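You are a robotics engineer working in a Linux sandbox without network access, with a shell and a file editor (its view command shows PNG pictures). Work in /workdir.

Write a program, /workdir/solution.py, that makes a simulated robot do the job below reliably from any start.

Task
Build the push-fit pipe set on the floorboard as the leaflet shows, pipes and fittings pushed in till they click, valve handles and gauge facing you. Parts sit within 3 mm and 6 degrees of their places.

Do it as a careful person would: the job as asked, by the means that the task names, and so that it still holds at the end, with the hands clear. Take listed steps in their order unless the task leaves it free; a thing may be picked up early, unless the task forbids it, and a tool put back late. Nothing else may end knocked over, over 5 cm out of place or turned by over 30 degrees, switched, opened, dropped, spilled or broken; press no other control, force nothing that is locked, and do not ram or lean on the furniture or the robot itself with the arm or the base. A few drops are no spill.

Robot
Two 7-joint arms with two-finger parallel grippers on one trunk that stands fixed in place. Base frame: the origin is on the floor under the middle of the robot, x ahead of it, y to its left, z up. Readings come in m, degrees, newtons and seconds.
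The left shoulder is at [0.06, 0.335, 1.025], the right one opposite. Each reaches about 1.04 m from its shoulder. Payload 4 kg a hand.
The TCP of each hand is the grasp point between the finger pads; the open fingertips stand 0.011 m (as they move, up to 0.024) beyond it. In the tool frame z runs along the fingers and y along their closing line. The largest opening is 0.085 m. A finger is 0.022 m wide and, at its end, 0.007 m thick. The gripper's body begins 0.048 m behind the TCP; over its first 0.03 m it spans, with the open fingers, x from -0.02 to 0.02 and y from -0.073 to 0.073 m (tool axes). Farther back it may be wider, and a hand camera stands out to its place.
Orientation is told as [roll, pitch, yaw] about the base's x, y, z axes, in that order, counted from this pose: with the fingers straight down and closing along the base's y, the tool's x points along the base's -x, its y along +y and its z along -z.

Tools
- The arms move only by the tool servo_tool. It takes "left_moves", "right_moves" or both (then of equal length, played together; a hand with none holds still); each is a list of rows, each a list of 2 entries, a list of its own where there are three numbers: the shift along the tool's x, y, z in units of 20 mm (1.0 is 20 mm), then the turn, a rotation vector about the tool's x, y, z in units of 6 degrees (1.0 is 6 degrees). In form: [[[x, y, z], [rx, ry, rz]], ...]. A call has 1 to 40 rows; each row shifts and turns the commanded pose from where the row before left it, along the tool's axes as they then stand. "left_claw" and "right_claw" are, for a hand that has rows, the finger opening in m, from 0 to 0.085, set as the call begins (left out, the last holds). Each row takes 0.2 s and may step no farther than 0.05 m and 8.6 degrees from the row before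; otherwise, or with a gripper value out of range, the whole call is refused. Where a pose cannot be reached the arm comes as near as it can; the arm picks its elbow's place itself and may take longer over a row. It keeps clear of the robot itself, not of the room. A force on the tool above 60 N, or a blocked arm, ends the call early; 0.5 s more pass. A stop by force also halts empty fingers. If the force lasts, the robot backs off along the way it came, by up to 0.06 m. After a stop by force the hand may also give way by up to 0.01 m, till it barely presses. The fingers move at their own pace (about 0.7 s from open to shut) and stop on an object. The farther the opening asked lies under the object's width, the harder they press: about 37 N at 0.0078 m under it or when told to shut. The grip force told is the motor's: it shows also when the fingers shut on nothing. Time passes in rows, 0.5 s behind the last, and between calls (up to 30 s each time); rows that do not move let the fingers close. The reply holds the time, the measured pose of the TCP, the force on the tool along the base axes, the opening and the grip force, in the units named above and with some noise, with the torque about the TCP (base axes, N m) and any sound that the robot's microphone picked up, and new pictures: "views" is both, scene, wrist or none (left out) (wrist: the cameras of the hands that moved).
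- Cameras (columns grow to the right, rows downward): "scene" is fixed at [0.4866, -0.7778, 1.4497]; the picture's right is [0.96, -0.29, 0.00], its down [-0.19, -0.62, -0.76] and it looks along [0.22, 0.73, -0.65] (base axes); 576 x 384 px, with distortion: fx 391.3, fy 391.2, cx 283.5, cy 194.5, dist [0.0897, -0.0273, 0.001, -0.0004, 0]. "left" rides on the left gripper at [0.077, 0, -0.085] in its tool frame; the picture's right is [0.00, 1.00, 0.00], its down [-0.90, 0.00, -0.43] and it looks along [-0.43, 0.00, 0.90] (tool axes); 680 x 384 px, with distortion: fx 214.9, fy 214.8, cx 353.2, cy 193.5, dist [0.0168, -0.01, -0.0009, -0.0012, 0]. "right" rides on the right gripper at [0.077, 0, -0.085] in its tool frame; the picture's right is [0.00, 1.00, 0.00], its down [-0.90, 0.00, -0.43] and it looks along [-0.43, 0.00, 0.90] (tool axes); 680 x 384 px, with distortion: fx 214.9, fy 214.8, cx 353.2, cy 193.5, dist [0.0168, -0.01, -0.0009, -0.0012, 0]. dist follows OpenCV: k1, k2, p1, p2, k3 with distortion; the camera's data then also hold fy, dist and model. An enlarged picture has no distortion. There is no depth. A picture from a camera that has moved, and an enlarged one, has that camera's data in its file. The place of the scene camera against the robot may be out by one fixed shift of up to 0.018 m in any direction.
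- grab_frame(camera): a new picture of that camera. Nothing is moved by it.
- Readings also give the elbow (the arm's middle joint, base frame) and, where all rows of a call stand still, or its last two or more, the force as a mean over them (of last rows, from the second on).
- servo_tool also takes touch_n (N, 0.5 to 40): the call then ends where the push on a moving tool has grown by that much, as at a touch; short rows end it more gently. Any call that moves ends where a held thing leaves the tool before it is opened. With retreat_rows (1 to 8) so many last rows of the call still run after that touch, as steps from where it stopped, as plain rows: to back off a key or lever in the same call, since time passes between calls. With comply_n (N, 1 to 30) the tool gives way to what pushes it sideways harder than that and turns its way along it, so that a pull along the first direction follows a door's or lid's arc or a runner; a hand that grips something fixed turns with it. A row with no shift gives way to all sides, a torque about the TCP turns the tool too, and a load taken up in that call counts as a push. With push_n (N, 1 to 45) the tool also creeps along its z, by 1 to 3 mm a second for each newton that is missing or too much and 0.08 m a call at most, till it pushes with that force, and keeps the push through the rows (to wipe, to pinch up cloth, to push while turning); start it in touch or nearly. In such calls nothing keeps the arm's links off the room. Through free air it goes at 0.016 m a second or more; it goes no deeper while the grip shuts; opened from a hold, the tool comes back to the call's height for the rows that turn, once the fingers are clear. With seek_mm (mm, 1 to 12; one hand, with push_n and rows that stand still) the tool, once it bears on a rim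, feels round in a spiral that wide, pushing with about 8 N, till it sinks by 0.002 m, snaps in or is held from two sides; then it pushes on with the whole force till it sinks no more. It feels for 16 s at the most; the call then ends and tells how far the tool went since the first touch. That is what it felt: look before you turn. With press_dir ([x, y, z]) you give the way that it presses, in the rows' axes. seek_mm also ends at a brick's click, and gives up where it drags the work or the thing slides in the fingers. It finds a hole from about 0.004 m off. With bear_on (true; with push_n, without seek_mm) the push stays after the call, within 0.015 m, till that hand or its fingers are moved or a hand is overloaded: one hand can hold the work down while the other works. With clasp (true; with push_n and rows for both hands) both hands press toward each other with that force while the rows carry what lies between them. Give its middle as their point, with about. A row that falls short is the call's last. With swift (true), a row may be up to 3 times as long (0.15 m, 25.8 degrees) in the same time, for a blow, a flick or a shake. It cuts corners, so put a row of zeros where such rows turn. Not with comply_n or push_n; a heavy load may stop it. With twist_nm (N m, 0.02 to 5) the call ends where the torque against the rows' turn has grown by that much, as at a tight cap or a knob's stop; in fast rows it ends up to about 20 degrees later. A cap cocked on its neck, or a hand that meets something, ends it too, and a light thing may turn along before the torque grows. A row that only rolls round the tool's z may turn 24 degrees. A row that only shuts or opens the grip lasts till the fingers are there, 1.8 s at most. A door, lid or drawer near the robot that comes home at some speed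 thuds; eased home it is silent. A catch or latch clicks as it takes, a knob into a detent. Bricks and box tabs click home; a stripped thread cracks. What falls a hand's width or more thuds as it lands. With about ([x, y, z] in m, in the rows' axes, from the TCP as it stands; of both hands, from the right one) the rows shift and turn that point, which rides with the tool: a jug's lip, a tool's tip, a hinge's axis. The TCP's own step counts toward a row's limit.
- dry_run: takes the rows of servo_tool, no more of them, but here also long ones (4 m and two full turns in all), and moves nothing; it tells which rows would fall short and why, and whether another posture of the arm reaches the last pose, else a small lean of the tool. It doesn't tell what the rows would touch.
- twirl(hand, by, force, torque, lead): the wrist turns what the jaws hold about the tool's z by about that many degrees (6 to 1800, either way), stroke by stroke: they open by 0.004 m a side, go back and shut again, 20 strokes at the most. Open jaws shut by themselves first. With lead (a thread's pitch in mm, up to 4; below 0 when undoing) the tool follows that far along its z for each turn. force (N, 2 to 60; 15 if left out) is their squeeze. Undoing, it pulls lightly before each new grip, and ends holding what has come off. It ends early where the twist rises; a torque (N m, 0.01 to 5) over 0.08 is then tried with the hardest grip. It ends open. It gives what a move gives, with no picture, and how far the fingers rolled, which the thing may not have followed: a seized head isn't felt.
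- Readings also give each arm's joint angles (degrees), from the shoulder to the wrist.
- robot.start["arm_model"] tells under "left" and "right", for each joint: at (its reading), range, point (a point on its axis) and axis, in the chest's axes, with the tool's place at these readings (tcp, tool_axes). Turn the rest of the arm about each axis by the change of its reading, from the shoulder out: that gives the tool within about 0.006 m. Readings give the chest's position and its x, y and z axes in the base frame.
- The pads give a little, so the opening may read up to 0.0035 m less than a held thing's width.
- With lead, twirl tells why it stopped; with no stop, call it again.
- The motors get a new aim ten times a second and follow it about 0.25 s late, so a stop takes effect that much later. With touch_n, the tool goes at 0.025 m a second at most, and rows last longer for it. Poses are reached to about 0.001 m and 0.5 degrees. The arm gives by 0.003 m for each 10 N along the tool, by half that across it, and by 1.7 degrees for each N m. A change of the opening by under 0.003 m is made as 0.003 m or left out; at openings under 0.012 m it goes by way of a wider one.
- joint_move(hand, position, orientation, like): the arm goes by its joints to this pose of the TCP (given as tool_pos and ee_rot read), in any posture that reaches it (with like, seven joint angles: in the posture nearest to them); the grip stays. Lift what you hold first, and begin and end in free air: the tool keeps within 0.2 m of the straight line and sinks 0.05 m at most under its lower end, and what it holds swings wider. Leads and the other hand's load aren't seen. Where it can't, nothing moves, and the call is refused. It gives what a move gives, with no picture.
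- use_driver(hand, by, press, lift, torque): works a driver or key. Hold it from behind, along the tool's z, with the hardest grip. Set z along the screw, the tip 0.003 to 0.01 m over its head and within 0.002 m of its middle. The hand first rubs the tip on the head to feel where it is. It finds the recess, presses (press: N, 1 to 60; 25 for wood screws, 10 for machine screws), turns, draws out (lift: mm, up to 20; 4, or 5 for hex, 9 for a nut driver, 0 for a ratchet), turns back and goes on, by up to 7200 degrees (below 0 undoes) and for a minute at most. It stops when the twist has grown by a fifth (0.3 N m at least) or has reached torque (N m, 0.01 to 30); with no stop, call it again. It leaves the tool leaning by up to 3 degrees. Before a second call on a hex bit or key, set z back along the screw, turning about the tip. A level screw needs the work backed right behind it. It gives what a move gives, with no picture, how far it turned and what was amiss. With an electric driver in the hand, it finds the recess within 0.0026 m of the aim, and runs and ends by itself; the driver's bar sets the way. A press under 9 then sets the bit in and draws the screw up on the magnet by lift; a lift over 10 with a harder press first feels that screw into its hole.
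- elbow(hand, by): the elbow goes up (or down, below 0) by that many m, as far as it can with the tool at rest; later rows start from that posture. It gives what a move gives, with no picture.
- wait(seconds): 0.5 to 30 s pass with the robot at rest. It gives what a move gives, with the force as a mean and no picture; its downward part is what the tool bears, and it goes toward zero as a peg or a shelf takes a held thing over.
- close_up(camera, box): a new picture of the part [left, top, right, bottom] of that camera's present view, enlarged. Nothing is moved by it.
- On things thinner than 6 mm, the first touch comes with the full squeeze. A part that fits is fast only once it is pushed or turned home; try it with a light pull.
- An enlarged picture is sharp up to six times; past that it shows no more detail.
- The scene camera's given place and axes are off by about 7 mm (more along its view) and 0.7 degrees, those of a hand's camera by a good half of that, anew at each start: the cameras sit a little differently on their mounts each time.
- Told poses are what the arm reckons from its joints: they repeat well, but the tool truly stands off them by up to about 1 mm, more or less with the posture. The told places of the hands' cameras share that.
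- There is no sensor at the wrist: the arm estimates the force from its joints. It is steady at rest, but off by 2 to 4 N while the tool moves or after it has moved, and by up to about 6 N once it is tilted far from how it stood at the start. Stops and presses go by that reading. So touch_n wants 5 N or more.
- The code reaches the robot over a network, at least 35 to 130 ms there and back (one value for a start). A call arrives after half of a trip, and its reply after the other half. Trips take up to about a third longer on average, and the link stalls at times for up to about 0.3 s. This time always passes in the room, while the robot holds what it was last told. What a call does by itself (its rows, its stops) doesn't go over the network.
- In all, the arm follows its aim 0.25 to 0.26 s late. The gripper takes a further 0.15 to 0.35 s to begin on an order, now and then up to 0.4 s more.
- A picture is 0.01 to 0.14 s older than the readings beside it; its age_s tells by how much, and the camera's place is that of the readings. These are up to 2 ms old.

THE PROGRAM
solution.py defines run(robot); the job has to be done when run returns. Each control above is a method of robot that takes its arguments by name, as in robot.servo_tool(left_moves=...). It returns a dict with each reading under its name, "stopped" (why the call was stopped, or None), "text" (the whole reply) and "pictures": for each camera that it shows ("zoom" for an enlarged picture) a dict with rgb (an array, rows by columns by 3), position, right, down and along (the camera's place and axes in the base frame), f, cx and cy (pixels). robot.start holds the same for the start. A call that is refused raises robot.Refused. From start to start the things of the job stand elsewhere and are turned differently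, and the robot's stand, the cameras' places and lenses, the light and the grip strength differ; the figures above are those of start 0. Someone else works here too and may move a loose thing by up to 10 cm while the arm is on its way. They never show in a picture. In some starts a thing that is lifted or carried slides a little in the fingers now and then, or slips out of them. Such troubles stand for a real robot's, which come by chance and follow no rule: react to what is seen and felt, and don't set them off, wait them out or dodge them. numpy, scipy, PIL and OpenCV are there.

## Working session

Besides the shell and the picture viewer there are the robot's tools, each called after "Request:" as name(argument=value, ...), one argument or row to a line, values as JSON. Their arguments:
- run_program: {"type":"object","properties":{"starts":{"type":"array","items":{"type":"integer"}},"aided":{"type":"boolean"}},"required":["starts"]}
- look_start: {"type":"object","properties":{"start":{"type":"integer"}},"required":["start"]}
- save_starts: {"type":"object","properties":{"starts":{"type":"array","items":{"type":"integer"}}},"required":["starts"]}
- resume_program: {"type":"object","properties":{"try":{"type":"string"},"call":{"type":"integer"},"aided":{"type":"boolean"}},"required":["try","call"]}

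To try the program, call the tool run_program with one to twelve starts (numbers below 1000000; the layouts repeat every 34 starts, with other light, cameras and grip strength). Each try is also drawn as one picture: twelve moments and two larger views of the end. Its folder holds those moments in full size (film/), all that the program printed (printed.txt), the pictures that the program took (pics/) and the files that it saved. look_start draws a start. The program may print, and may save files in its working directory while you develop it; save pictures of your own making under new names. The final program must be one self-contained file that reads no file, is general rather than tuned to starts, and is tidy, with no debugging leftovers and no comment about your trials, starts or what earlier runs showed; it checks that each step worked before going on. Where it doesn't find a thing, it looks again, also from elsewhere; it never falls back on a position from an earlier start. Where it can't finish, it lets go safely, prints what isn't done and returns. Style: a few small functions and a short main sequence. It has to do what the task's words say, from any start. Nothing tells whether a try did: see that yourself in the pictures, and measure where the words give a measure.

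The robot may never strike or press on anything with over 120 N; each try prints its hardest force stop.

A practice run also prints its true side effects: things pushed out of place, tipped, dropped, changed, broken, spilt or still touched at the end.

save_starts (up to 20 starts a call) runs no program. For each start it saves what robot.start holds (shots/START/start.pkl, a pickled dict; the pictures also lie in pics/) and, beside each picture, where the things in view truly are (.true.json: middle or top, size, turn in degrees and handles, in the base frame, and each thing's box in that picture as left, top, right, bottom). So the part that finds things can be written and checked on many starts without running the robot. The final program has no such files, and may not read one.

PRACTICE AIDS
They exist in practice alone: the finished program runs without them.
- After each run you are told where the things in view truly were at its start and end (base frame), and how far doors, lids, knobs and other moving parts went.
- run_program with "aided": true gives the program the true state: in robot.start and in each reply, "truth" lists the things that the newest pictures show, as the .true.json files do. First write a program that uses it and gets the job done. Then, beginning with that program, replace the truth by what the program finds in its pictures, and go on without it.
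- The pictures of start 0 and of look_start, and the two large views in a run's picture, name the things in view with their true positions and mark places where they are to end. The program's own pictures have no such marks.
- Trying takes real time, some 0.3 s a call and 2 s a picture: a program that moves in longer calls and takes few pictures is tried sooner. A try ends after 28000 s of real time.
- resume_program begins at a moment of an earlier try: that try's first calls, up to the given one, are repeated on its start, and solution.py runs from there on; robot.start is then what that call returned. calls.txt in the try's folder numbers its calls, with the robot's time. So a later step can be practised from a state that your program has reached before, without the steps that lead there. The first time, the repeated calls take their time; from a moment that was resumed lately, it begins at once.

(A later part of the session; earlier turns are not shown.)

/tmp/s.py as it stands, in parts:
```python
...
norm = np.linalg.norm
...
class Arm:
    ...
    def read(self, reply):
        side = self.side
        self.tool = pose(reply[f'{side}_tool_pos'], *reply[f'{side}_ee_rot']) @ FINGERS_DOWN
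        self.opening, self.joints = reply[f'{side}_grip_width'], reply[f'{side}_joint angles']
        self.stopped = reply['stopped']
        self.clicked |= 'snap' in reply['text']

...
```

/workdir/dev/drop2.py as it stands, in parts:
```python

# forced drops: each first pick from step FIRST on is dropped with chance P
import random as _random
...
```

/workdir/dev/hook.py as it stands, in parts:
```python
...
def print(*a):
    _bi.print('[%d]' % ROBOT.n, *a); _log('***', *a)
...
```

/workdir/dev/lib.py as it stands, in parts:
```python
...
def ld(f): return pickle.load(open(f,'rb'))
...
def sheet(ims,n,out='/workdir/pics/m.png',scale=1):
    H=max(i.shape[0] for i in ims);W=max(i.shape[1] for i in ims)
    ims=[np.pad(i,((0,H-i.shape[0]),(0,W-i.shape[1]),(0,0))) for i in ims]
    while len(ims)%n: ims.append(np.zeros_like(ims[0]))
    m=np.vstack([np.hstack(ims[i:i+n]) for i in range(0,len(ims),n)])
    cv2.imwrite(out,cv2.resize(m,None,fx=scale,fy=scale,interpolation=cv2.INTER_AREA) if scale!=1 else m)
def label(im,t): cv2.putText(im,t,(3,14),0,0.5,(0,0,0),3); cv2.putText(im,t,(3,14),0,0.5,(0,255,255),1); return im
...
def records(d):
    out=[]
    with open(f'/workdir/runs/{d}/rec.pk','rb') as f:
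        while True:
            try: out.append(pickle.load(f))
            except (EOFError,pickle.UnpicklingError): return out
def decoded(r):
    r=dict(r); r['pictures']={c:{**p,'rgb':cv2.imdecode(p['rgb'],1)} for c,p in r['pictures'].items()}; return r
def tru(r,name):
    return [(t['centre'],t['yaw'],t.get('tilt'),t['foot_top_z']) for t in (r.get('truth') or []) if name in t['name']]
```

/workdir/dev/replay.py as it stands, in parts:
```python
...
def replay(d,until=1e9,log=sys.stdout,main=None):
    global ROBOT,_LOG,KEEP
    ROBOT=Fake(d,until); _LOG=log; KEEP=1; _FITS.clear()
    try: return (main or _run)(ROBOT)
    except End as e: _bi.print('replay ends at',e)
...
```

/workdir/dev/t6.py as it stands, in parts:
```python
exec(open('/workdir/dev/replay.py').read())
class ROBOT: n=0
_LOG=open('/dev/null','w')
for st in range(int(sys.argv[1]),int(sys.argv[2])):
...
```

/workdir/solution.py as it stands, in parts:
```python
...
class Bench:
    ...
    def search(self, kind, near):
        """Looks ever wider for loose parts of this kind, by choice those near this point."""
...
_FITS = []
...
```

```bash
cd /workdir; sed -n 1,75p runs/031_start68/log.txt; echo; grep -n -B12 -A12 "did not get" runs/031_start71/log.txt
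```

```text
   5 mount 0.99 d[3.9 3.7 4. ] r[-0.2 -0.1 -0.4]
  10 mount 0.99 d[1.4 3.  2.7] r[-0.2 -0.3 -0.2]
  35 thin red pipe at [776. 225. 788.] score 0.66 tilt 0: left direct cost 0.6 l25 y0 r-0
  38    pick     0.86 d[-1.3  0.   1.6] r[-0. -0. -0.]
  40    feel short 0.9  F[-0.8 -0.8  0.5] 
  41    fingers 14.7
  45    inspect  0.72 d[0.1 0.1 0.9] r[-0.2 -0.2 -0. ]
  46    aim      0.60 d[-0.   0.8  0.4] r[ 0.  -0.   0.1]
  48    inspect  0.75 d[ 0.1 -0.   0.2] r[-0.  0. -0.]
  50    feel short 6.1 touch F[-0.5 -1.3  1.2] foot[705.6  88.  766.1]
  52    press clicks 1 F[ 1.1 -1.9  3. ] foot[706.   88.  765.1] 
  53    fingers 27.5
  55    settle   0.85 d[-0.8 -0.2  1.2] r[-0. -0.  0.]
  58 wide red pipe at [836. 316. 800.] score 0.83 tilt 0: left direct cost 0.1 l25 y0 r-0
  60    pick     0.83 d[-1.1 -0.2  2.2] r[-0. -0.  0.]
  62    feel short 0.8  F[-0.8 -0.5  1.2] 
  63    fingers 22.0
  68    inspect  0.79 d[-0.9  0.1  0.3] r[-0.5 -0.2  0. ]
  69    aim      0.53 d[0.2 0.7 0.3] r[-0. -0.  0.]
  71    inspect  0.78 d[-0.   0.  -0.1] r[ 0. -0.  0.]
  73    feel short 6.0  F[-1.9 -0.6  6.6] foot[706.4  13.  765.9]
  75    press clicks 1 F[ 3.3 -2.8  3. ] foot[706.4  12.8 764.5] 
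  76    fingers 34.8
  78    settle   0.84 d[-0.4 -0.   1.9] r[-0. -0.  0.]
  80 wide blue pipe at [836. 225. 800.] score 0.83 tilt 0: left direct cost 0.6 l25 y0 r-0
  82    pick     0.86 d[-1.1 -0.3  1.8] r[-0. -0.  0.]
  84    feel short 0.6  F[ 0.  -0.3  0.6] 
  85    fingers 22.0
  90    inspect  0.74 d[0.1 0.  0.4] r[ 0.2 -0.1  0. ]
  91    aim      0.54 d[0.8 0.5 0.2] r[-0.  -0.   0.1]
  93    inspect  0.77 d[0. 0. 0.] r[ 0. -0.  0.]
  95    feel short 6.1 touch F[-1.6 -1.2  1.4] foot[705.7 -73.1 766. ]
  97    press clicks 1 F[ 2.9 -3.6  2.4] foot[706.1 -72.6 764.4] 
  98    fingers 34.8
 100    settle   0.87 d[-0.6  0.   1.8] r[-0. -0. -0.]
 102 thin blue pipe at [776. 315. 788.] score 0.70 tilt 0: left direct cost 0.5 l35 y-0 r0
 104    pick     0.84 d[-1.2 -0.2  1.4] r[-0. -0.  0.]
 106    feel short 0.3  F[ 0.  -1.4 -1. ] 
 107    fingers 14.7
 112    inspect  0.86 d[-3.1 -0.2  1.4] r[-0.3  7.   0. ]
 113    aim      0.59 d[0.8 0.6 0.3] r[-0.   0.   0.1]
 115    inspect  0.86 d[ 0. -0. -0.] r[-0.1 -0.  -0. ]
 117    feel short 38.6 touch F[-1.6 -0.8  0.8] foot[ 706.2 -148.5  798.6]
 117 *** the left hand did not get the thin blue pipe in
 121    inspect  0.83 d[-0.6  0.   0. ] r[-0.1  0.2 -0. ]
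 122    aim      0.59 d[1.5 0.4 0.3] r[-0.   0.   0.1]
 124    inspect  0.85 d[-0.  -0.   0.1] r[-0.  0. -0.]
 126    feel short 38.5 touch F[-1.3 -1.   0.8] foot[ 705.7 -148.6  798.4]
 126 *** the left hand did not get the thin blue pipe in
 130    inspect  0.84 d[ 0. -0. -0.] r[ 0. -0. -0.]
 131    aim      0.59 d[1.7 0.3 0.1] r[-0.   0.   0.1]
 133    inspect  0.84 d[-0. -0.  0.] r[-0.  0.  0.]
 135    feel short 38.5 touch F[-1.2 -0.2  1.9] foot[ 706.3 -147.7  798.3]
 135 *** the left hand did not get the thin blue pipe in
 135    set down at [599. 450. 740.] tilt 0 l42 y0 r-1
 137 *** the thin blue pipe slipped out of the fingers
 146    examine  0.00 thin blue pipe seed [543. 519. 801.] at [504. 493. 825.] tilt 0 TRUE off [498. 101. 817.] tilt 90 yaw 91 (3s)
 150    examine  0.00 thin blue pipe seed [543. 463. 836.] at [504. 420. 804.] tilt 1 TRUE off [498.  28. 796.] tilt 90 yaw 91
 171    examine  0.00 thin blue pipe seed [ 678. -138.  759.] at [ 702. -145.  747.] tilt 4 TRUE off [ 696. -537.  739.] tilt 90 yaw 91
 175    examine  0.33 thin blue pipe seed [663. -54. 787.] at [698. -72. 810.] tilt 2 TRUE off [ 692. -464.  802.] tilt 90 yaw 91
 180    examine  0.25 thin blue pipe seed [885. 236. 836.] at [926. 212. 811.] tilt 178 TRUE off [ 920. -180.  803.] tilt 90 yaw 91 (3s)
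 185    examine  0.17 thin blue pipe seed [ 538. -197.  752.] at [ 582. -195.  742.] tilt 178 TRUE off [ 576. -587.  734.] tilt 90 yaw 91
 190    examine  0.21 thin blue pipe seed [885. 180. 829.] at [916. 145. 792.] tilt 179 TRUE off [ 910. -247.  784.] tilt 90 yaw 91
 211    examine  0.11 thin blue pipe seed [ 670. -150.  780.] at [ 714. -200.  764.] tilt 128 TRUE off [ 708. -592.  756.] tilt 90 yaw 91 (3s)
 215    examine  0.00 thin blue pipe seed [ 582. -138.  745.] at [ 602. -187.  715.] tilt 7 TRUE off [ 596. -579.  707.] tilt 90 yaw 91 (4s)
 220    examine  0.23 thin blue pipe seed [885. 200. 836.] at [878. 177. 860.] tilt 176 TRUE off [ 872. -215.  852.] tilt 90 yaw 91
 224    examine  0.14 thin blue pipe seed [800. 585. 752.] at [829. 586. 716.] tilt 180 TRUE off [823. 194. 708.] tilt 90 yaw 91
 245    examine  0.06 thin blue pipe seed [ 678. -130.  766.] at [ 704. -147.  750.] tilt 177 TRUE off [ 698. -539.  742.] tilt 90 yaw 91
 249    examine  0.28 thin blue pipe seed [675. -74. 773.] at [708. -93. 796.] tilt 25 TRUE off [ 702. -485.  788.] tilt 90 yaw 91
 253    examine  0.00 thin blue pipe seed [ 582. -134.  745.] at [ 604. -187.  708.] tilt 10 TRUE off [ 598. -579.  700.] tilt 90 yaw 91
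 257    examine  0.20 thin blue pipe seed [ 642. -174.  836.] at [ 681. -200.  839.] tilt 176 TRUE off [ 675. -592.  831.] tilt 90 yaw 91
 257 *** the thin blue pipe could not be fitted
 258 *** not fitted: thin blue pipe, thin collar, wide collar, wide collar, thin collar, thin insert, wide insert, wide insert, thin insert, stop end, stop end, red valve, blue valve, gauge loop
 258 *** cpu 133 s

21-  73    feel short 4.9  F[ 3.  -0.2  6.5] foot[705.4  12.4 765.2]
22-  75    press clicks 1 F[ 5.4 -1.   3.1] foot[707.2  12.  764.4] 
23-  76    fingers 34.8
24-  78    settle   0.86 d[-0.3 -0.1  0.8] r[-0.  0. -0.]
25-  81 wide blue pipe at [836. 225. 801.] score 0.82 tilt 0: left direct cost 1.0 l35 y-0 r0
26-  83    pick     0.87 d[-0.8 -0.   1. ] r[ 0. -0.  0.]
27-  85    feel short 1.4  F[ 1.6  0.9 -0.1] 
28-  86    fingers 22.0
29-  91    inspect  0.88 d[ 0.2 -0.1  0.5] r[-0.  -0.5  0. ]
30-  92    aim      0.91 d[-0.7  0.4  0.2] r[ 0.   0.  -0.1]
31-  94    inspect  0.90 d[0.3 0.  0.1] r[ 0. -1.  0.]
32-  96    feel short 34.0 touch F[3.4 0.4 1.2] foot[705.3 -73.5 794.6]
33:  96 *** the left hand did not get the wide blue pipe in
34- 100    inspect  0.85 d[-0.4  0.  -0.2] r[-0.  1. -0.]
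35- 101    aim      0.92 d[-0.5  0.6  0.4] r[-0.  -0.  -0.1]
36- 103    inspect  0.86 d[0.2 0.1 0.1] r[ 0.2 -0.7  0. ]
37- 105    feel short 4.9  F[2.5 3.9 5. ] foot[705.  -73.8 765.7]
38- 107    press clicks 1 F[ 6.5 -1.7  3.6] foot[706.8 -73.  764.1] 
39- 108    fingers 34.8
40- 110    settle   0.91 d[-0.1 -0.1  0.5] r[-0. -0.  0.]
41- 112 thin blue pipe at [776. 315. 789.] score 0.71 tilt 0: left direct cost 0.9 l45 y-0 r0
42- 114    pick     0.89 d[-1.2 -0.2  0.8] r[ 0.  0. -0.]
43- 116    feel short 1.0  F[3.2 1.2 0.5] 
44- 117    fingers 14.8
45- 122    inspect  0.89 d[0.6 0.1 0.6] r[-0.1 -2.  -0. ]
```

```bash
cd /workdir && grep -n -B8 -A60 "red valve slipped" runs/031_start73/log.txt | cut -c1-170; echo; grep -n -B8 -A45 "blue valve slipped" runs/031_start75/log.txt | cut -c1-170
```

```text
183- 445    feel short 4.4 touch F[-2.8 -0.9  2.3] foot[ 704.8 -148.   835.9]
184- 447    press clicks 1 F[1.8 0.4 3.1] foot[ 704.4 -148.2  834.6] 
185- 448    fingers 41.0
186- 450    settle   0.79 d[-0.3 -0.4 -0.1] r[-0.  0. -0.]
187- 453 red valve at [ 767. -331.  776.] score 0.85 tilt 0: right direct cost 0.2 l25 y5 r-0
188- 456    pick     0.77 d[ 0.  -0.1  0.7] r[-0.   0.   0.1]
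189- 458    feel short 0.9  F[-1.8  0.3  0.1] 
190- 459    fingers 34.9
191: 461 *** the red valve slipped out of the fingers
192- 469    examine  0.00 red valve seed [ 727. -290.  760.] at [ 711. -284.  741.] tilt 3 TRUE off [-15.   9. -23.] tilt 90 yaw -128 (6s)
193- 473    examine  0.00 red valve seed [ 767. -314.  746.] at [ 742. -309.  740.] tilt 5 TRUE off [ 16. -16. -24.] tilt 90 yaw -128 (7s)
194- 477    examine  0.00 red valve seed [ 595. -174.  794.] at [ 626. -193.  793.] tilt 3 TRUE off [-100.  100.   29.] tilt 90 yaw -128 (6s)
195- 481    examine  0.00 red valve seed [ 619. -214.  836.] at [ 663. -184.  802.] tilt 2 TRUE off [-63. 109.  38.] tilt 90 yaw -128 (7s)
196- 485    examine  0.00 red valve seed [ 687. -266.  746.] at [ 713. -285.  740.] tilt 2 TRUE off [-13.   8. -24.] tilt 90 yaw -128 (6s)
197- 507    examine  0.00 red valve seed [ 731. -294.  767.] at [ 711. -283.  741.] tilt 3 TRUE off [-15.  10. -23.] tilt 90 yaw -128 (6s)
198- 511    examine  0.00 red valve seed [ 571. -154.  822.] at [ 537. -136.  847.] tilt 8 TRUE off [-189.  157.   83.] tilt 90 yaw -128 (6s)
199- 515    examine  0.00 red valve seed [ 691. -270.  774.] at [ 715. -286.  741.] tilt 5 TRUE off [-11.   7. -23.] tilt 90 yaw -128 (6s)
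200- 520    examine  0.00 red valve seed [578. 214. 745.] at [607. 222. 716.] tilt 2 TRUE off [-119.  515.  -48.] tilt 90 yaw -128 (6s)
201- 526    examine  0.00 red valve seed [ 539. -190.  745.] at [ 505. -181.  736.] tilt 1 TRUE off [-221.  112.  -28.] tilt 90 yaw -128 (6s)
202- 548    examine  0.00 red valve seed [ 731. -298.  767.] at [ 711. -283.  747.] tilt 2 TRUE off [-15.  10. -17.] tilt 90 yaw -128 (6s)
203- 552    examine  0.00 red valve seed [ 583. -134.  745.] at [ 598. -156.  718.] tilt 4 TRUE off [-128.  137.  -46.] tilt 90 yaw -128 (6s)
204- 556    examine  0.00 red valve seed [ 691. -274.  802.] at [ 708. -277.  800.] tilt 5 TRUE off [-18.  16.  36.] tilt 90 yaw -128 (6s)
205- 560    examine  0.00 red valve seed [ 883. -238.  753.] at [ 903. -242.  751.] tilt 3 TRUE off [177.  51. -13.] tilt 90 yaw -128 (6s)
206- 564    examine  0.00 red valve seed [ 567. -178.  801.] at [ 533. -200.  822.] tilt 5 TRUE off [-193.   93.   58.] tilt 90 yaw -128 (6s)
207- 586    examine  0.00 red valve seed [ 727. -294.  781.] at [ 712. -284.  739.] tilt 2 TRUE off [-14.   9. -25.] tilt 90 yaw -128 (6s)
208- 590    examine  0.00 red valve seed [ 579. -130.  745.] at [ 604. -156.  748.] tilt 3 TRUE off [-122.  137.  -16.] tilt 90 yaw -128 (6s)
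209- 595    examine  0.00 red valve seed [ 679. -290.  837.] at [ 695. -273.  858.] tilt 5 TRUE off [-31.  20.  94.] tilt 90 yaw -128 (8s)
210- 599    examine  0.00 red valve seed [ 711. -338.  837.] at [ 724. -304.  816.] tilt 5 TRUE off [ -2. -11.  52.] tilt 90 yaw -128 (6s)
211- 603    examine  0.00 red valve seed [ 563. -174.  822.] at [ 529. -166.  786.] tilt 6 TRUE off [-197.  127.   22.] tilt 90 yaw -128 (6s)
212- 603 *** the red valve could not be fitted
213- 604 *** not fitted: red valve, blue valve, gauge loop
214- 604 *** cpu 264 s

179- 415    inspect  0.73 d[-0. -0.  0.] r[ 0.  -0.  -0.5]
180- 417    press clicks 1 F[3.  1.8 2.4] foot[706.4  12.7 855. ] 
181- 418    fingers 48.4
182- 420    settle   0.81 d[-0.1 -0.3 -0.5] r[ 0.   0.  -1.1]
183- 423 blue valve at [ 813. -170.  776.] score 0.81 tilt 0: right direct cost 1.0 l25 y5 r-0
184- 426    pick     0.75 d[-0.7 -0.3 -0.5] r[-0.   0.  -0.8]
185- 428    feel short 1.5  F[0.8 1.2 2.2] 
186- 429    fingers 34.8
187: 431 *** the blue valve slipped out of the fingers
188- 439    examine  0.00 blue valve seed [ 612. -143.  746.] at [ 652. -152.  715.] tilt 4 TRUE off [-261.  -56.  -40.] tilt 90 yaw -143 (6s)
189- 443    examine  0.78 blue valve seed [883. -86. 753.] at [ 909. -101.  758.] tilt 90 TRUE off [-4. -5.  3.] tilt 90 yaw -143 (6s)
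190- 443 blue valve at [ 909. -101.  758.] score 0.78 tilt 90: left RESCUE cost 113.3 l60 y-53 r-0
191- 448    pick     0.70 d[ 0.2 -0.2  1. ] r[-0.  0.  1.]
192- 450    feel short 0.5  F[-1.7  2.4 -2.4] 
193- 451    fingers 34.4
194- 452    set down at [593. 389. 741.] tilt 0 l-30 y60 r0
195- 454 *** the left hand does not reach [0.6 0.4 1.1]
196- 454    set down at [593. 389. 741.] tilt 0 l-30 y90 r0
197- 457    inspect  0.75 d[-0.   0.1 -0.1] r[-0.5  0.1 -1.2]
198- 459    feel short 3.5  F[-0.5  2.4  4.1] foot[594.7 388.3 740.4]
199- 460    fingers 48.4
200- 470    examine  0.79 blue valve seed [597. 389. 774.] at [594. 389. 776.] tilt 0 TRUE off [ 6.  2. -0.] tilt 0 yaw -67 (6s)
201- 470 blue valve at [594. 389. 776.] score 0.79 tilt 0: left direct cost 1.5 l35 y23 r-0
202- 472    pick     0.83 d[-0.2  0.1  0.3] r[-0.   0.   0.2]
203- 474    feel short 0.7  F[-0.6  0.5 -4.1] 
204- 475    fingers 34.8
205: 478 *** the blue valve slipped out of the fingers
206- 486    examine  0.01 blue valve seed [495.  81. 837.] at [466. 112. 837.] tilt 4 TRUE off [ 38. 137. 822.] tilt 90 yaw 41 (7s)
207- 491    examine  0.00 blue valve seed [ 580. -123.  760.] at [ 605. -154.  757.] tilt 4 TRUE off [ 177. -129.  742.] tilt 90 yaw 41 (6s)
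208- 495    examine  0.01 blue valve seed [575. -75. 823.] at [603. -96. 852.] tilt 48 TRUE off [175. -71. 837.] tilt 90 yaw 41 (6s)
209- 500    examine  0.00 blue valve seed [578. 209. 746.] at [607. 226. 718.] tilt 2 TRUE off [179. 251. 703.] tilt 90 yaw 41 (6s)
210- 504    examine  0.00 blue valve seed [562. 165. 816.] at [529. 192. 776.] tilt 4 TRUE off [101. 217. 761.] tilt 90 yaw 41 (6s)
211- 527    examine  0.00 blue valve seed [882. 218. 781.] at [852. 225. 808.] tilt 2 TRUE off [424. 250. 793.] tilt 90 yaw 41 (6s)
212- 532    examine  0.00 blue valve seed [ 572. -155.  823.] at [ 536. -126.  850.] tilt 3 TRUE off [ 108. -101.  835.] tilt 90 yaw 41 (6s)
213- 537    examine  0.00 blue valve seed [866. 262. 837.] at [855. 244. 858.] tilt 3 TRUE off [427. 269. 843.] tilt 90 yaw 41 (6s)
214- 541    examine  0.00 blue valve seed [842. 194. 837.] at [874. 175. 820.] tilt 4 TRUE off [446. 200. 805.] tilt 90 yaw 41 (6s)
215- 546    examine  0.04 blue valve seed [ 540. -191.  746.] at [ 504. -174.  719.] tilt 77 TRUE off [  76. -149.  704.] tilt 90 yaw 41 (6s)
216- 569    examine  0.00 blue valve seed [882. 218. 767.] at [879. 221. 731.] tilt 5 TRUE off [451. 246. 716.] tilt 90 yaw 41 (6s)
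217- 574    examine  0.00 blue valve seed [ 588. -139.  746.] at [ 606. -176.  731.] tilt 3 TRUE off [ 178. -151.  716.] tilt 90 yaw 41 (6s)
218- 578    examine  0.05 blue valve seed [ 684. -139.  753.] at [ 682. -157.  772.] tilt 53 TRUE off [ 254. -132.  757.] tilt 90 yaw 41 (6s)
219- 583    examine  0.00 blue valve seed [882. 266. 823.] at [857. 245. 853.] tilt 3 TRUE off [429. 270. 838.] tilt 90 yaw 41 (6s)
220- 588    examine  0.00 blue valve seed [ 572. -183.  802.] at [ 537. -204.  832.] tilt 7 TRUE off [ 109. -179.  817.] tilt 90 yaw 41 (7s)
221- 611    examine  0.00 blue valve seed [882. 210. 781.] at [877. 218. 745.] tilt 2 TRUE off [449. 243. 730.] tilt 90 yaw 41 (7s)
222- 616    examine  0.00 blue valve seed [ 580. -131.  746.] at [ 607. -151.  718.] tilt 6 TRUE off [ 179. -126.  703.] tilt 90 yaw 41 (6s)
223- 621    examine  0.00 blue valve seed [842. 186. 837.] at [883. 170. 806.] tilt 7 TRUE off [455. 195. 791.] tilt 90 yaw 41 (6s)
224- 625    examine  0.00 blue valve seed [846. 242. 837.] at [857. 240. 842.] tilt 8 TRUE off [429. 265. 827.] tilt 90 yaw 41 (9s)
225- 630    examine  0.00 blue valve seed [ 564. -175.  823.] at [ 530. -165.  784.] tilt 9 TRUE off [ 102. -140.  769.] tilt 90 yaw 41 (6s)
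226- 630 *** the blue valve could not be fitted
227- 631 *** not fitted: blue valve, gauge loop
228- 631 *** cpu 255 s
```

```bash
cd /workdir && cat > /tmp/v.py <<'E'
exec(open('/workdir/dev/lib.py').read())
R=records('031_start73')
ims=[]
for n in range(462,470):
    name,k,r=R[n]; r=decoded(r)
    if 'zoom' in r['pictures']:
        ims.append(label(r['pictures']['zoom']['rgb'][:,:,::-1].copy(),'73 '+str(n)))
R=records('031_start68')
for n in (112,113,115,122):
    name,k,r=R[n]; r=decoded(r)
    ims.append(label(r['pictures']['zoom']['rgb'][:,:,::-1].copy(),'68 '+str(n)))
sheet(ims,2)
for n in range(107,139):
    name,k,r=R[n]
    print(n,name,r['clock'],r['left_tool_pos'],r['left_ee_rot'],r['stopped'],tru(r,'thin blue pipe'))
E
python3 /tmp/v.py
```

```text
107 servo_tool 190.9 [0.7692, 0.3151, 0.8243] [-0.2, 35.2, 179.8] None [([0.775, 0.315, 0.79], -90.0, 0, [0.746, 0.834])]
108 servo_tool 193.0 [0.7691, 0.315, 0.856] [-0.2, 35.2, 179.8] None [([0.775, 0.315, 0.822], -90.0, 0, [0.778, 0.866])]
109 servo_tool 195.2 [0.7698, 0.315, 0.9718] [-0.4, 34.8, 179.7] None [([0.775, 0.315, 0.938], -69.0, 1, [0.893, 0.982])]
110 servo_tool 199.1 [0.6524, -0.1478, 0.9719] [0.2, 35.4, 179.5] None [([0.658, -0.148, 0.938], -70.0, 1, [0.894, 0.982])]
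111 servo_tool 200.7 [0.6532, -0.1478, 0.8944] [-0.5, 35.3, 179.2] None [([0.659, -0.148, 0.86], -70.0, 1, [0.816, 0.904])]Traceback (most recent call last):
  File "/tmp/v.py", line 15, in <module>
    print(n,name,r['clock'],r['left_tool_pos'],r['left_ee_rot'],r['stopped'],tru(r,'thin blue pipe'))
                 ~^^^^^^^^^
KeyError: 'clock'
```

View /workdir/pics/m.png

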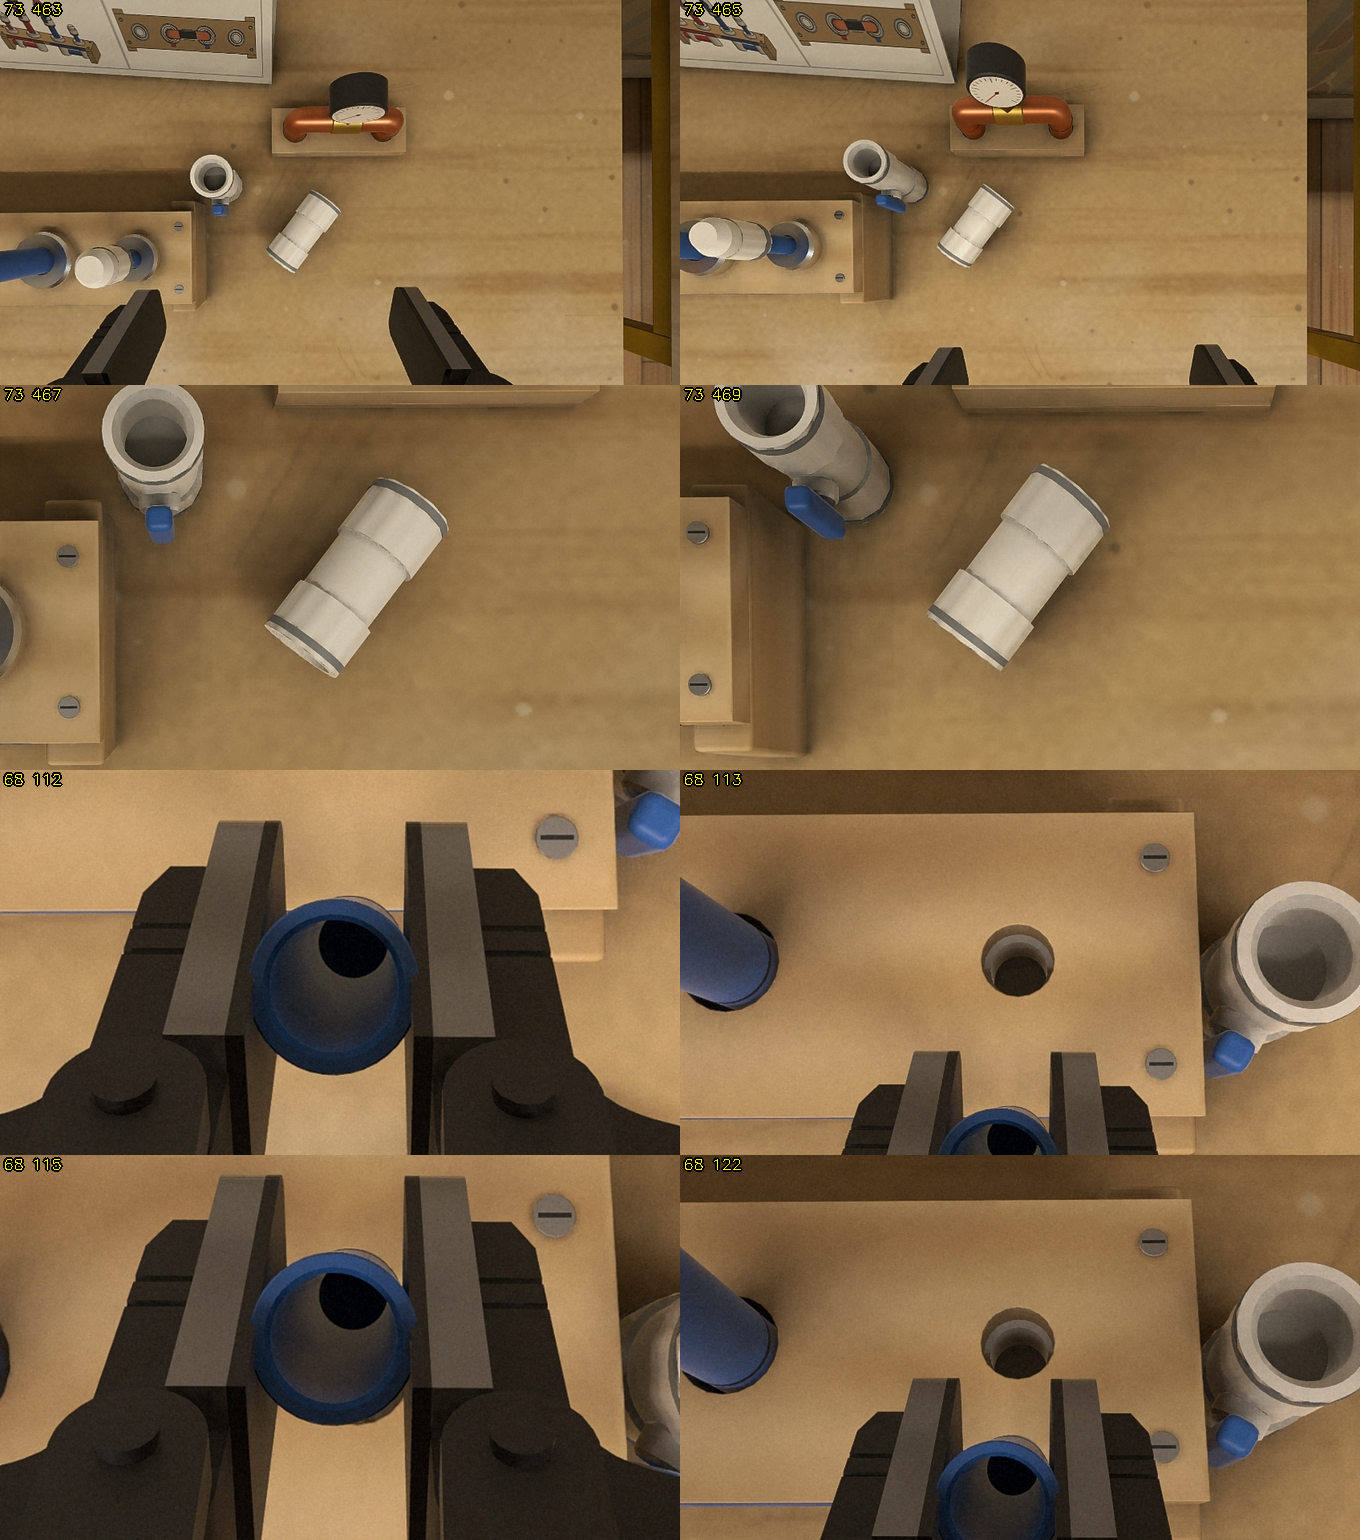

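```bash
cd /workdir && cat dev/replay.py; cat dev/t17.py | head -40; ls dev; du -sh runs; df -h . | tail -1; grep -l "slipped" runs/*/printed.txt | wc -l; grep -h "slipped" runs/*/printed.txt | sed 's/.*the \(.*\) slipped.*/\1/' | sort | uniq -c
```

```text
"""replay(d): runs the present program on the replies recorded in runs/d"""
exec(open('/workdir/dev/lib.py').read())
exec(compile(open('/workdir/dev/hook.py').read(),'hook','exec'))
class End(BaseException): pass
class Fake:
    Refused=ValueError
    def __init__(s,d,until=1e9): s.recs=records(d); s.start=s.last=decoded(s.recs[0][2]); s.n=0; s.until=until
    def __getattr__(s,name):
        def call(**k):
            if s.n+1>=min(len(s.recs),s.until+1) or s.recs[s.n+1][0]!=name: raise End(f'{s.n+1} {name}')
            s.n+=1; s.last=decoded(s.recs[s.n][2]); return s.last
        return call
def replay(d,until=1e9,log=sys.stdout,main=None):
    global ROBOT,_LOG,KEEP
    ROBOT=Fake(d,until); _LOG=log; KEEP=1; _FITS.clear()
    try: return (main or _run)(ROBOT)
    except End as e: _bi.print('replay ends at',e)
def overlay(f):
    n,who,rep,view,model,T0,m=f; pic=rep['pictures']['zoom']
    return label(draw(pic,view,model,m.T),'%d %s %.2f %s'%(n,who,m.score,_d(T0,m.T)))
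def truth_of(start):
    return json.load(open(f'/workdir/shots/{start%34}/pics/000_scene.true.json'))['things']
KINDS={'thin red pipe':PIPES[0],'wide red pipe':PIPES[1],'wide blue pipe':PIPES[2],'thin blue pipe':PIPES[3],'thin pipe collar':COLLARS[0],'wide pipe collar':COLLARS[1],
 'thin pipe insert':INSERTS[0],'wide pipe insert':INSERTS[1],'push-fit stop end':STOP_END,'red service valve':VALVES[0],'blue service valve':VALVES[1],'copper test loop':LOOP}
def true_things(start):
    out=[]
    for t in truth_of(start):
        k=KINDS[t['name']]
        if k is LOOP: continue
        T=pose([*t['centre'][:2],0.74+k.raised],yaw=t['yaw']+90 if k.faces else 0)
        out.append(Thing(k,T@pose((0.007,0,0)) if k.faces else T,0.9))
    return out+[Thing(LOOP,pose((0.825,-0.33,0.746)),0.9)]
def true_bench(start):
    class R: start=ld(f'/workdir/shots/0/start.pkl')
    b=Bench.__new__(Bench); b.arms=[Arm(R,s) for s in ('left','right')]; b.steps=leaflet(); b.built=[]; b.upset=set(); b.board=pose((0.705,-0.03,0.798)); b.loose=true_things(start)
    b.racks=[r for kinds in (PIPES, INSERTS, (LOOP,)) for r in b.racks_of(kinds)]; return b
def looks(d):
    """(n, side, picture, tool, opening, truth, box) of each close-up"""
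    last=None
    for n,(name,k,r) in enumerate(records(d)):
        if name=='close_up':
            s=k['camera']
            if s!='scene': yield n,s,decoded(r)['pictures']['zoom'],pose(last[s+'_tool_pos'],*last[s+'_ee_rot'])@FINGERS_DOWN,last[s+'_grip_width'],r.get('truth'),k['box']
        elif 'left_tool_pos' in r: last=r
def print(*a,**k):
    if globals().get('_LOG') is not None and 'ROBOT' in globals() and sys._getframe(1).f_code.co_filename.startswith('/workdir/src'): _log('***',*a)
    else: _bi.print(*a,**k)
"""examine on collected cases"""
exec(open('/workdir/dev/lib.py').read())
from multiprocessing import Pool
K={k.name:k for k in (*PIPES,*COLLARS,*INSERTS,STOP_END,*VALVES,LOOP)}
def mk(v): return View({**v[0],'rgb':cv2.imdecode(v[0]['rgb'],1)},*v[1:])
E=[e for f in sys.argv[1].split(',') for e in ld(f) if (len(sys.argv)<3 or any(a in e['name']+' %s:%d'%(e['d'],e['n']) for a in sys.argv[2].split(',')))]
def one(e):
    cv2.setNumThreads(1); k=K[e['name']]; vs=[mk(v) for v in e['views']]; t0=time.process_time()
    b=examine(vs,k,e['seed']); t=e['truth']; c=apply(b.T,k.middle+([-0.007,0,0] if k in VALVES else 0))
    bad=(b.score<0.6 or abs(tilt(b.T)-t['tilt'])>4 or norm(c-t['centre'])>0.003) if t else b.score>0.4
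    txt='%s %d %-14s score %.2f (%.2f) tilt %3.0f head %4.0f mark %.2f %.2f '%(e['d'],e['n'],k.name,b.score,e['score'],tilt(b.T),heading(b.T[:3,2]),vs[0].tint(k.marked,b.T),vs[0].tint(k.marked,overturned(k,b.T)))+('true %3.0f err %s seed %s'%(t['tilt'],np.round((c-t['centre'])*1000),np.round((e['seed']-t['centre'])*1000)) if t else 'no truth')
    ims=[label(draw({'rgb':v.rgb},v,k.model,b.T)[:,148:532].copy(),'%s %d %.2f'%(e['d'],e['n'],b.score)) for v in vs]
    return bad,txt,ims,time.process_time()-t0
if __name__=='__main__':
    with Pool(2) as p: R=p.map(one,E,1)
    for r in R:
        if r[0] or len(R)<24: print(r[1])
    print(len(R),'cases',sum(r[0] for r in R),'bad; mean time %.1f'%np.mean([r[3] for r in R]))
    ims=[i for r in R if r[0] or len(R)<9 for i in r[2]]
    if ims: sheet(ims[:24],4 if len(ims)<17 else 6,scale=0.9 if len(ims)<17 else 0.7)
arm0.py
ba1.pkl
ba1.py
base.py
drop1.py
drop2.py
drop3.py
drops.pk
drops.py
e1.py
e10.py
e2.py
e3.py
e4.py
e5.py
e6.py
e7.py
e8.py
e9.py
e9h.py
ex024.pk
fing1.py
fits021.pk
h1.py
hook.py
hook_v1.py
lib.py
m1.py
mk_drops.py
mk_ex.py
mk_fits.py
models0.py
mont.py
mounts.pkl
pipes.pk
prof.py
refine.py
refine2.py
replay.py
resume.py
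s1.py
src_v1
src_v2a
src_v3
sub.py
t1.py
t10.py
t11.py
t12.py
t13.py
t14.py
t15.py
t16.py
t17.py
t18.py
t19.py
t2.py
t20.py
t3.py
t4.py
t5.py
t6.py
t7.py
t8.py
t9.py
valves.pk
yaw1.py
6.3G	runs
/dev/vda        252G  8.3G   73G  11% /
15
      3 blue valve
      5 gauge loop
      1 red valve
      1 stop end
      2 thin blue pipe
      4 thin collar
      3 thin insert
      4 thin red pipe
      1 wide blue pipe
      3 wide collar
      2 wide insert
```

```bash
cd /workdir && cat > dev/falls.py <<'E'
"""where dropped parts end"""
exec(open('/workdir/dev/lib.py').read())
import re,os
NAMES={'thin collar': 'thin pipe collar', 'wide collar': 'wide pipe collar', 'thin insert': 'thin pipe insert', 'wide insert': 'wide pipe insert', 'stop end': 'push-fit stop end','red valve': 'red service valve', 'blue valve': 'blue service valve', 'gauge loop': 'copper test loop'}
out=ld('/workdir/dev/falls.pk') if os.path.exists('/workdir/dev/falls.pk') else {}
for f in sorted(glob.glob('/workdir/runs/*/printed.txt')):
    d=f.split('/')[-2]
    if d in out: continue
    ev=re.findall(r'\[(\d+)\] (?:the (.*) slipped out|forced drop of the (.*))',open(f).read()); out[d]=[]
    if not ev or not os.path.exists(f'/workdir/runs/{d}/rec.pk'): continue
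    R=records(d)
    for n,a,b in ev:
        n=int(n); name=a or b; tn=NAMES.get(name,name); name_,k,r=R[n]; side='left' if 'left_moves' in k else 'right'
        m=n-1 if a else n-2
        while side+'_tool_pos' not in R[m][2]: m-=1
        get=lambda i:[t for t in R[i][2].get('truth') or [] if t['name']==tn]
        before=get(m); p0=np.array(R[m][2][side+'_tool_pos']); p1=np.array(r[side+'_tool_pos'])
        others=sorted(before,key=lambda t:norm(t['centre']-p0))[1:]
        end=None
        for i in range(n+1,min(n+9,len(R))):
            c=[t for t in get(i) if not any(norm(np.array(t['centre'])-o['centre'])<0.004 for o in others)]
            if c: end=min(c,key=lambda t:norm(t['centre']-p1))
        out[d].append(dict(n=n,name=name,real=bool(a),p0=p0,p1=p1,end=end,stopped=r['stopped'],rows=len(k[side+'_moves']),dt=r['clock']-R[m][2]['clock']))
pickle.dump(out,open('/workdir/dev/falls.pk','wb'))
E=[dict(e,d=d) for d in out for e in out[d]]
if __name__=='__main__':
    for e in E:
        if e['real']: print(e['d'],e['n'],'%-14s'%e['name'],np.round(e['p0']*1000),np.round(e['p1']*1000),'rows',e['rows'],'dt %.1f'%e['dt'],e['end'] and (np.round(np.array(e['end']['centre'])*1000),e['end'].get('tilt')),str(e['stopped'])[:30])
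    for k in ('pipe','collar','insert','stop','valve','loop'):
        D=[(norm((e['end']['centre']-e['p1'])[:2]),e['end']['centre'][2]) for e in E if k in e['name'] and e['end']]
        print(k,len(D),np.round(np.percentile([d[0] for d in D],[25,50,75,90,100])*1000),'floor',sum(d[1]<0.5 for d in D))
E
python3 dev/falls.py
```

```text
020_start0 176 wide collar    [563. 299. 772.] [562. 299. 879.] rows 10 dt 1.8 (array([569., 300., 745.]), 0) stopped in row 6 (left hand): 
021_start16 395 gauge loop     [ 820. -330.  838.] [ 820. -330.  863.] rows 6 dt 1.8 None stopped in row 6 (right hand):
021_start2 133 thin collar    [695. 352. 922.] [681. 256. 923.] rows 10 dt 1.0 (array([693., 381., 745.]), 180) stopped in row 4 (left hand): 
022_start35 328 stop end       [ 741. -460.  779.] [ 742. -460.  944.] rows 7 dt 1.6 (array([ 733., -466.,  754.]), 90) stopped in row 6 (right hand):
022_start35 395 gauge loop     [ 819. -330.  862.] [ 820. -330.  940.] rows 5 dt 1.3 None stopped in row 5 (right hand):
023_start41 243 wide insert    [694. 196. 812.] [694. 197. 939.] rows 9 dt 2.4 (array([831.,  65., 750.]), 84) stopped in row 9 (left hand): 
024_start35 112 thin blue pipe [769. 314. 856.] [768. 313. 954.] rows 8 dt 1.6 (array([692., 313., 748.]), 90) stopped in row 6 (left hand): 
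024_start35 365 thin insert    [633. 266. 810.] [634. 266. 941.] rows 9 dt 2.0 (array([680., 343., 746.]), 85) stopped in row 8 (left hand): 
024_start36 158 wide collar    [ 570. -237.  774.] [ 570. -238.  833.] rows 10 dt 1.1 (array([ 577., -234.,  745.]), 0) stopped in row 4 (right hand):
024_start36 305 thin insert    [635. 266. 942.] [ 651. -125.  940.] rows 14 dt 3.0 (array([ 628., -106.,  746.]), 85) stopped in row 12 (left hand):
024_start40 61 thin red pipe  [770. 224. 952.] [671. 104. 954.] rows 8 dt 1.9 (array([649., 219., 764.]), 90) stopped in row 6 (left hand): 
024_start40 248 thin collar    [ 603. -238.  776.] [ 603. -238.  919.] rows 8 dt 2.2 (array([ 609., -239.,  745.]), 0) stopped in row 8 (right hand):
028_start47 59 thin red pipe  [718. 330. 768.] [718. 330. 796.] rows 7 dt 1.4 (array([728., 293., 748.]), 90) stopped in row 5 (left hand): 
028_start47 466 thin insert    [632. 389. 804.] [632. 389. 917.] rows 8 dt 1.9 (array([633., 390., 746.]), 85) stopped in row 8 (left hand): 
030_start52 133 thin collar    [704. 338. 776.] [704. 338. 881.] rows 9 dt 1.8 (array([706., 335., 745.]), 0) stopped in row 6 (left hand): 
030_start53 178 wide collar    [ 606. -147.  918.] [648.  -9. 919.] rows 7 dt 1.5 (array([636., -52., 745.]), 0) stopped in row 5 (right hand):
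030_start53 317 wide insert    [696. 198. 939.] [674.  90. 941.] rows 8 dt 1.3 (array([333., 257.,  14.]), 180) stopped in row 4 (left hand): 
030_start53 794 blue valve     [ 731. -241.  825.] [ 732. -240.  838.] rows 4 dt 2.1 (array([ 738., -238.,  776.]), 0) stopped in row 4 (right hand):
031_start68 137 thin blue pipe [ 703. -147.  969.] [604. 400. 970.] rows 20 dt 4.0 (array([  6., 392.,   8.]), 90) stopped in row 17 (left hand):
031_start73 44 thin red pipe  [772. 225. 952.] [693. 132. 953.] rows 8 dt 1.2 (array([766., 175., 748.]), 90) stopped in row 5 (left hand): 
031_start73 461 red valve      [ 765. -332.  821.] [ 764. -331.  898.] rows 10 dt 1.4 (array([ 726., -293.,  764.]), 90) stopped in row 5 (right hand):
031_start75 43 thin red pipe  [771. 224. 857.] [771. 224. 952.] rows 7 dt 1.6 (array([733., 223., 772.]), 101) stopped in row 6 (left hand): 
031_start75 238 thin collar    [ 733. -243.  777.] [ 733. -242.  852.] rows 9 dt 1.5 (array([ 733., -239.,  745.]), 0) stopped in row 5 (right hand):
031_start75 431 blue valve     [ 810. -170.  818.] [ 809. -170.  930.] rows 10 dt 1.8 (array([913., -96., 755.]), 90) stopped in row 7 (right hand):
031_start75 478 blue valve     [ 589.  387. 1015.] [ 638.   48. 1014.] rows 16 dt 3.0 (array([428., -25.,  15.]), 90) stopped in row 11 (left hand):
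031_start76 88 wide blue pipe [831. 225. 879.] [831. 225. 964.] rows 8 dt 1.3 (array([781., 236., 779.]), 90) stopped in row 5 (left hand): 
031_start76 476 gauge loop     [ 819. -329.  862.] [ 819. -329.  932.] rows 11 dt 1.4 None stopped in row 4 (right hand):
031_start76 532 gauge loop     [ 550. -331.  784.] [ 552. -330. 1011.] rows 15 dt 3.3 None stopped in row 13 (left hand):
031_start76 549 gauge loop     [ 565. -342.  786.] [ 566. -342.  868.] rows 15 dt 1.7 None stopped in row 5 (left hand): 
pipe 24 [  4.  12.  53.  83. 598.] floor 1
collar 31 [  5.   7.  29.  70. 126.] floor 0
insert 37 [  7.  23.  60. 178. 380.] floor 2
stop 16 [  9.  20.  70. 114. 273.] floor 0
valve 24 [ 40.  58.  74. 111. 223.] floor 1Traceback (most recent call last):
  File "/workdir/dev/falls.py", line 31, in <module>
    print(k,len(D),np.round(np.percentile([d[0] for d in D],[25,50,75,90,100])*1000),'floor',sum(d[1]<0.5 for d in D))
                            ~~~~~~~~~~~~~^^^^^^^^^^^^^^^^^^^^^^^^^^^^^^^^^^^^^
    return _quantile_unchecked(
        a, q, axis, out, overwrite_input, method, keepdims, weights)
    return _ureduce(a,
                    func=_quantile_ureduce_func,
    ...<5 lines>...
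                    overwrite_input=overwrite_input,
                    method=method)
    r = func(a, **kwargs)
    result = _quantile(arr,
                       quantiles=q,
    ...<2 lines>...
                       out=out,
                       weights=wgt)
    slices_having_nans = np.isnan(arr[-1, ...])
                                  ~~~^^^^^^^^^
IndexError: index -1 is out of bounds for axis 0 with size 0
```

```bash
cd /workdir && cat > dev/mk_insp.py <<'E'
"""collects the looks at held parts and at mouths from recorded runs: mk_insp.py out.pk runs..."""
exec(open('/workdir/dev/replay.py').read())
from multiprocessing import Pool
NAMES={'thin collar': 'thin pipe collar', 'wide collar': 'wide pipe collar', 'thin insert': 'thin pipe insert', 'wide insert': 'wide pipe insert', 'stop end': 'push-fit stop end','red valve': 'red service valve', 'blue valve': 'blue service valve', 'gauge loop': 'copper test loop'}
_plain=_run
exec(open('/workdir/dev/drop2.py').read()); _drop=_run
def one(d):
    global inspect, aim
    cv2.setNumThreads(1); out=[]; i0,a0=inspect,aim
    def vw():
        v=_FITS[-1][3]; return (dict(rgb=cv2.imencode('.png',v.rgb)[1],f=v.f,cx=v.centre[0],cy=v.centre[1]),v.camera,v.screens,v.wood)
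    def ins(arm):
        kind,T=arm.held.kind,arm.part; n=ROBOT.n
        try: i0(arm)
        finally:
            if ROBOT.n>n:
                c=[t for t in ROBOT.last.get('truth') or [] if t['name']==NAMES.get(kind.name,kind.name)]
                t=min(c,key=lambda t:norm(t['centre']-T[:3,3])) if c else None
                out.append(dict(who='inspect',d=d,n=ROBOT.n,name=kind.name,view=vw(),T=T,tool=arm.tool,res=_FITS[-1][6][1],score=_FITS[-1][6][0],truth=t))
    def am(bench,arm,step,seat):
        n=ROBOT.n
        try: return a0(bench,arm,step,seat)
        finally:
            if ROBOT.n>n: out.append(dict(who='aim',d=d,n=ROBOT.n,step=len(bench.built),view=vw(),T=bench.board,tool=arm.tool,res=_FITS[-1][6][1],score=_FITS[-1][6][0]))
    inspect,aim=ins,am
    try: replay(d,log=open('/dev/null','w'),main=_drop if 'forced drops' in open(f'/workdir/runs/{d}/solution.py').read() else _plain)
    except Exception as e: _bi.print(d,repr(e))
    return out
if __name__=='__main__':
    with Pool(2,maxtasksperchild=1) as p: R=p.map(one,sys.argv[2:],1)
    E=[e for r in R for e in r]; pickle.dump(E,open(sys.argv[1],'wb')); _bi.print(len(E))
E
cp -r src dev/src_v3b; (SRC=/workdir/dev/src_v3b OMP_NUM_THREADS=1 OPENBLAS_NUM_THREADS=1 python3 dev/mk_insp.py dev/insp031.pk $(ls runs | grep ^031) > /tmp/mk1.log 2>&1 &) ; grep -h "inspect" runs/02[0-9]*/log.txt runs/03*/log.txt | python3 -c "
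import sys,re,numpy as np
n=0
for l in sys.stdin:
    m=re.search(r'inspect\s+([\d.]+) d\[(.*)\] r\[(.*)\]',l)
    if not m: continue
    n+=1; d=np.array(m[2].split(),float); r=np.array(m[3].split(),float)
    if np.abs(d).max()>2.5 or np.abs(r).max()>3.5: print(l.strip())
print(n)" | tail -70
```

```text
409    inspect  0.84 d[-3.2 -0.   1.5] r[-0.   1.7 -0.1]
68    inspect  0.54 d[ 3.4 -0.3 -1.3] r[-0.1 -0.9  0. ]
325    inspect  0.57 d[3.1 0.5 1.1] r[ 0.3 -0.1 -0. ]
496    inspect  0.74 d[-0.1 -0.3 -0.2] r[ 0.2 -0.4 -4.6]
517    inspect  0.72 d[-0.1 -0.1 -0.5] r[-0.5 -0.6 -3.7]
441    inspect  0.79 d[-0.2  0.   0.2] r[ 0.5 -0.2 -7.6]
872    inspect  0.77 d[-0.   0.1 -0.1] r[ 0.3 -0.  -7.3]
896    inspect  0.77 d[-0.1  0.1 -0.5] r[ 0.4 -0.3  5.7]
113    inspect  0.61 d[-2.6 -0.1  0.8] r[ 0.1  0.1 -0. ]
789    inspect  0.78 d[-3.6  0.1  2.4] r[-0.   0.3  0. ]
518    inspect  0.75 d[ 0.  -0.   0.1] r[-0.   0.  -5.8]
558    inspect  0.78 d[ 0.2 -0.1  0.3] r[ 0.4 -0.4 -4.1]
579    inspect  0.76 d[-0.1 -0.  -1. ] r[-0.7 -1.1 -5.2]
79    inspect  0.57 d[ 3.   0.1 -0.2] r[0.  0.8 0. ]
424    inspect  0.24 d[-3.7 -0.4 -0.3] r[-0.1  0.3  0. ]
542    inspect  0.76 d[ 0.2 -0.4  1.3] r[ 0.5 -1.8  8.1]
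566    inspect  0.74 d[-0.1  0.2 -0.2] r[ 0.   0.1 -7. ]
596    inspect  0.73 d[ 0.1  0.3 -1.6] r[-0.6 -0.4  4.8]
647    inspect  0.73 d[0. 0. 0.] r[-0.  -0.  -4.1]
652    inspect  0.73 d[ 0.  0. -0.] r[0.  0.  5.1]
353    inspect  0.70 d[-0.9  0.1  0.1] r[-0.  -5.1 -0. ]
524    inspect  0.60 d[ 2.7  0.5 -0.2] r[0.1 0.2 0. ]
112    inspect  0.86 d[-3.1 -0.2  1.4] r[-0.3  7.   0. ]
62    inspect  0.00 d[-5786.3   167.   -274.9] r[-0. -0.  0.]
240    inspect  0.89 d[-0.7  0.  -3.7] r[0.  4.1 0. ]
1404
```

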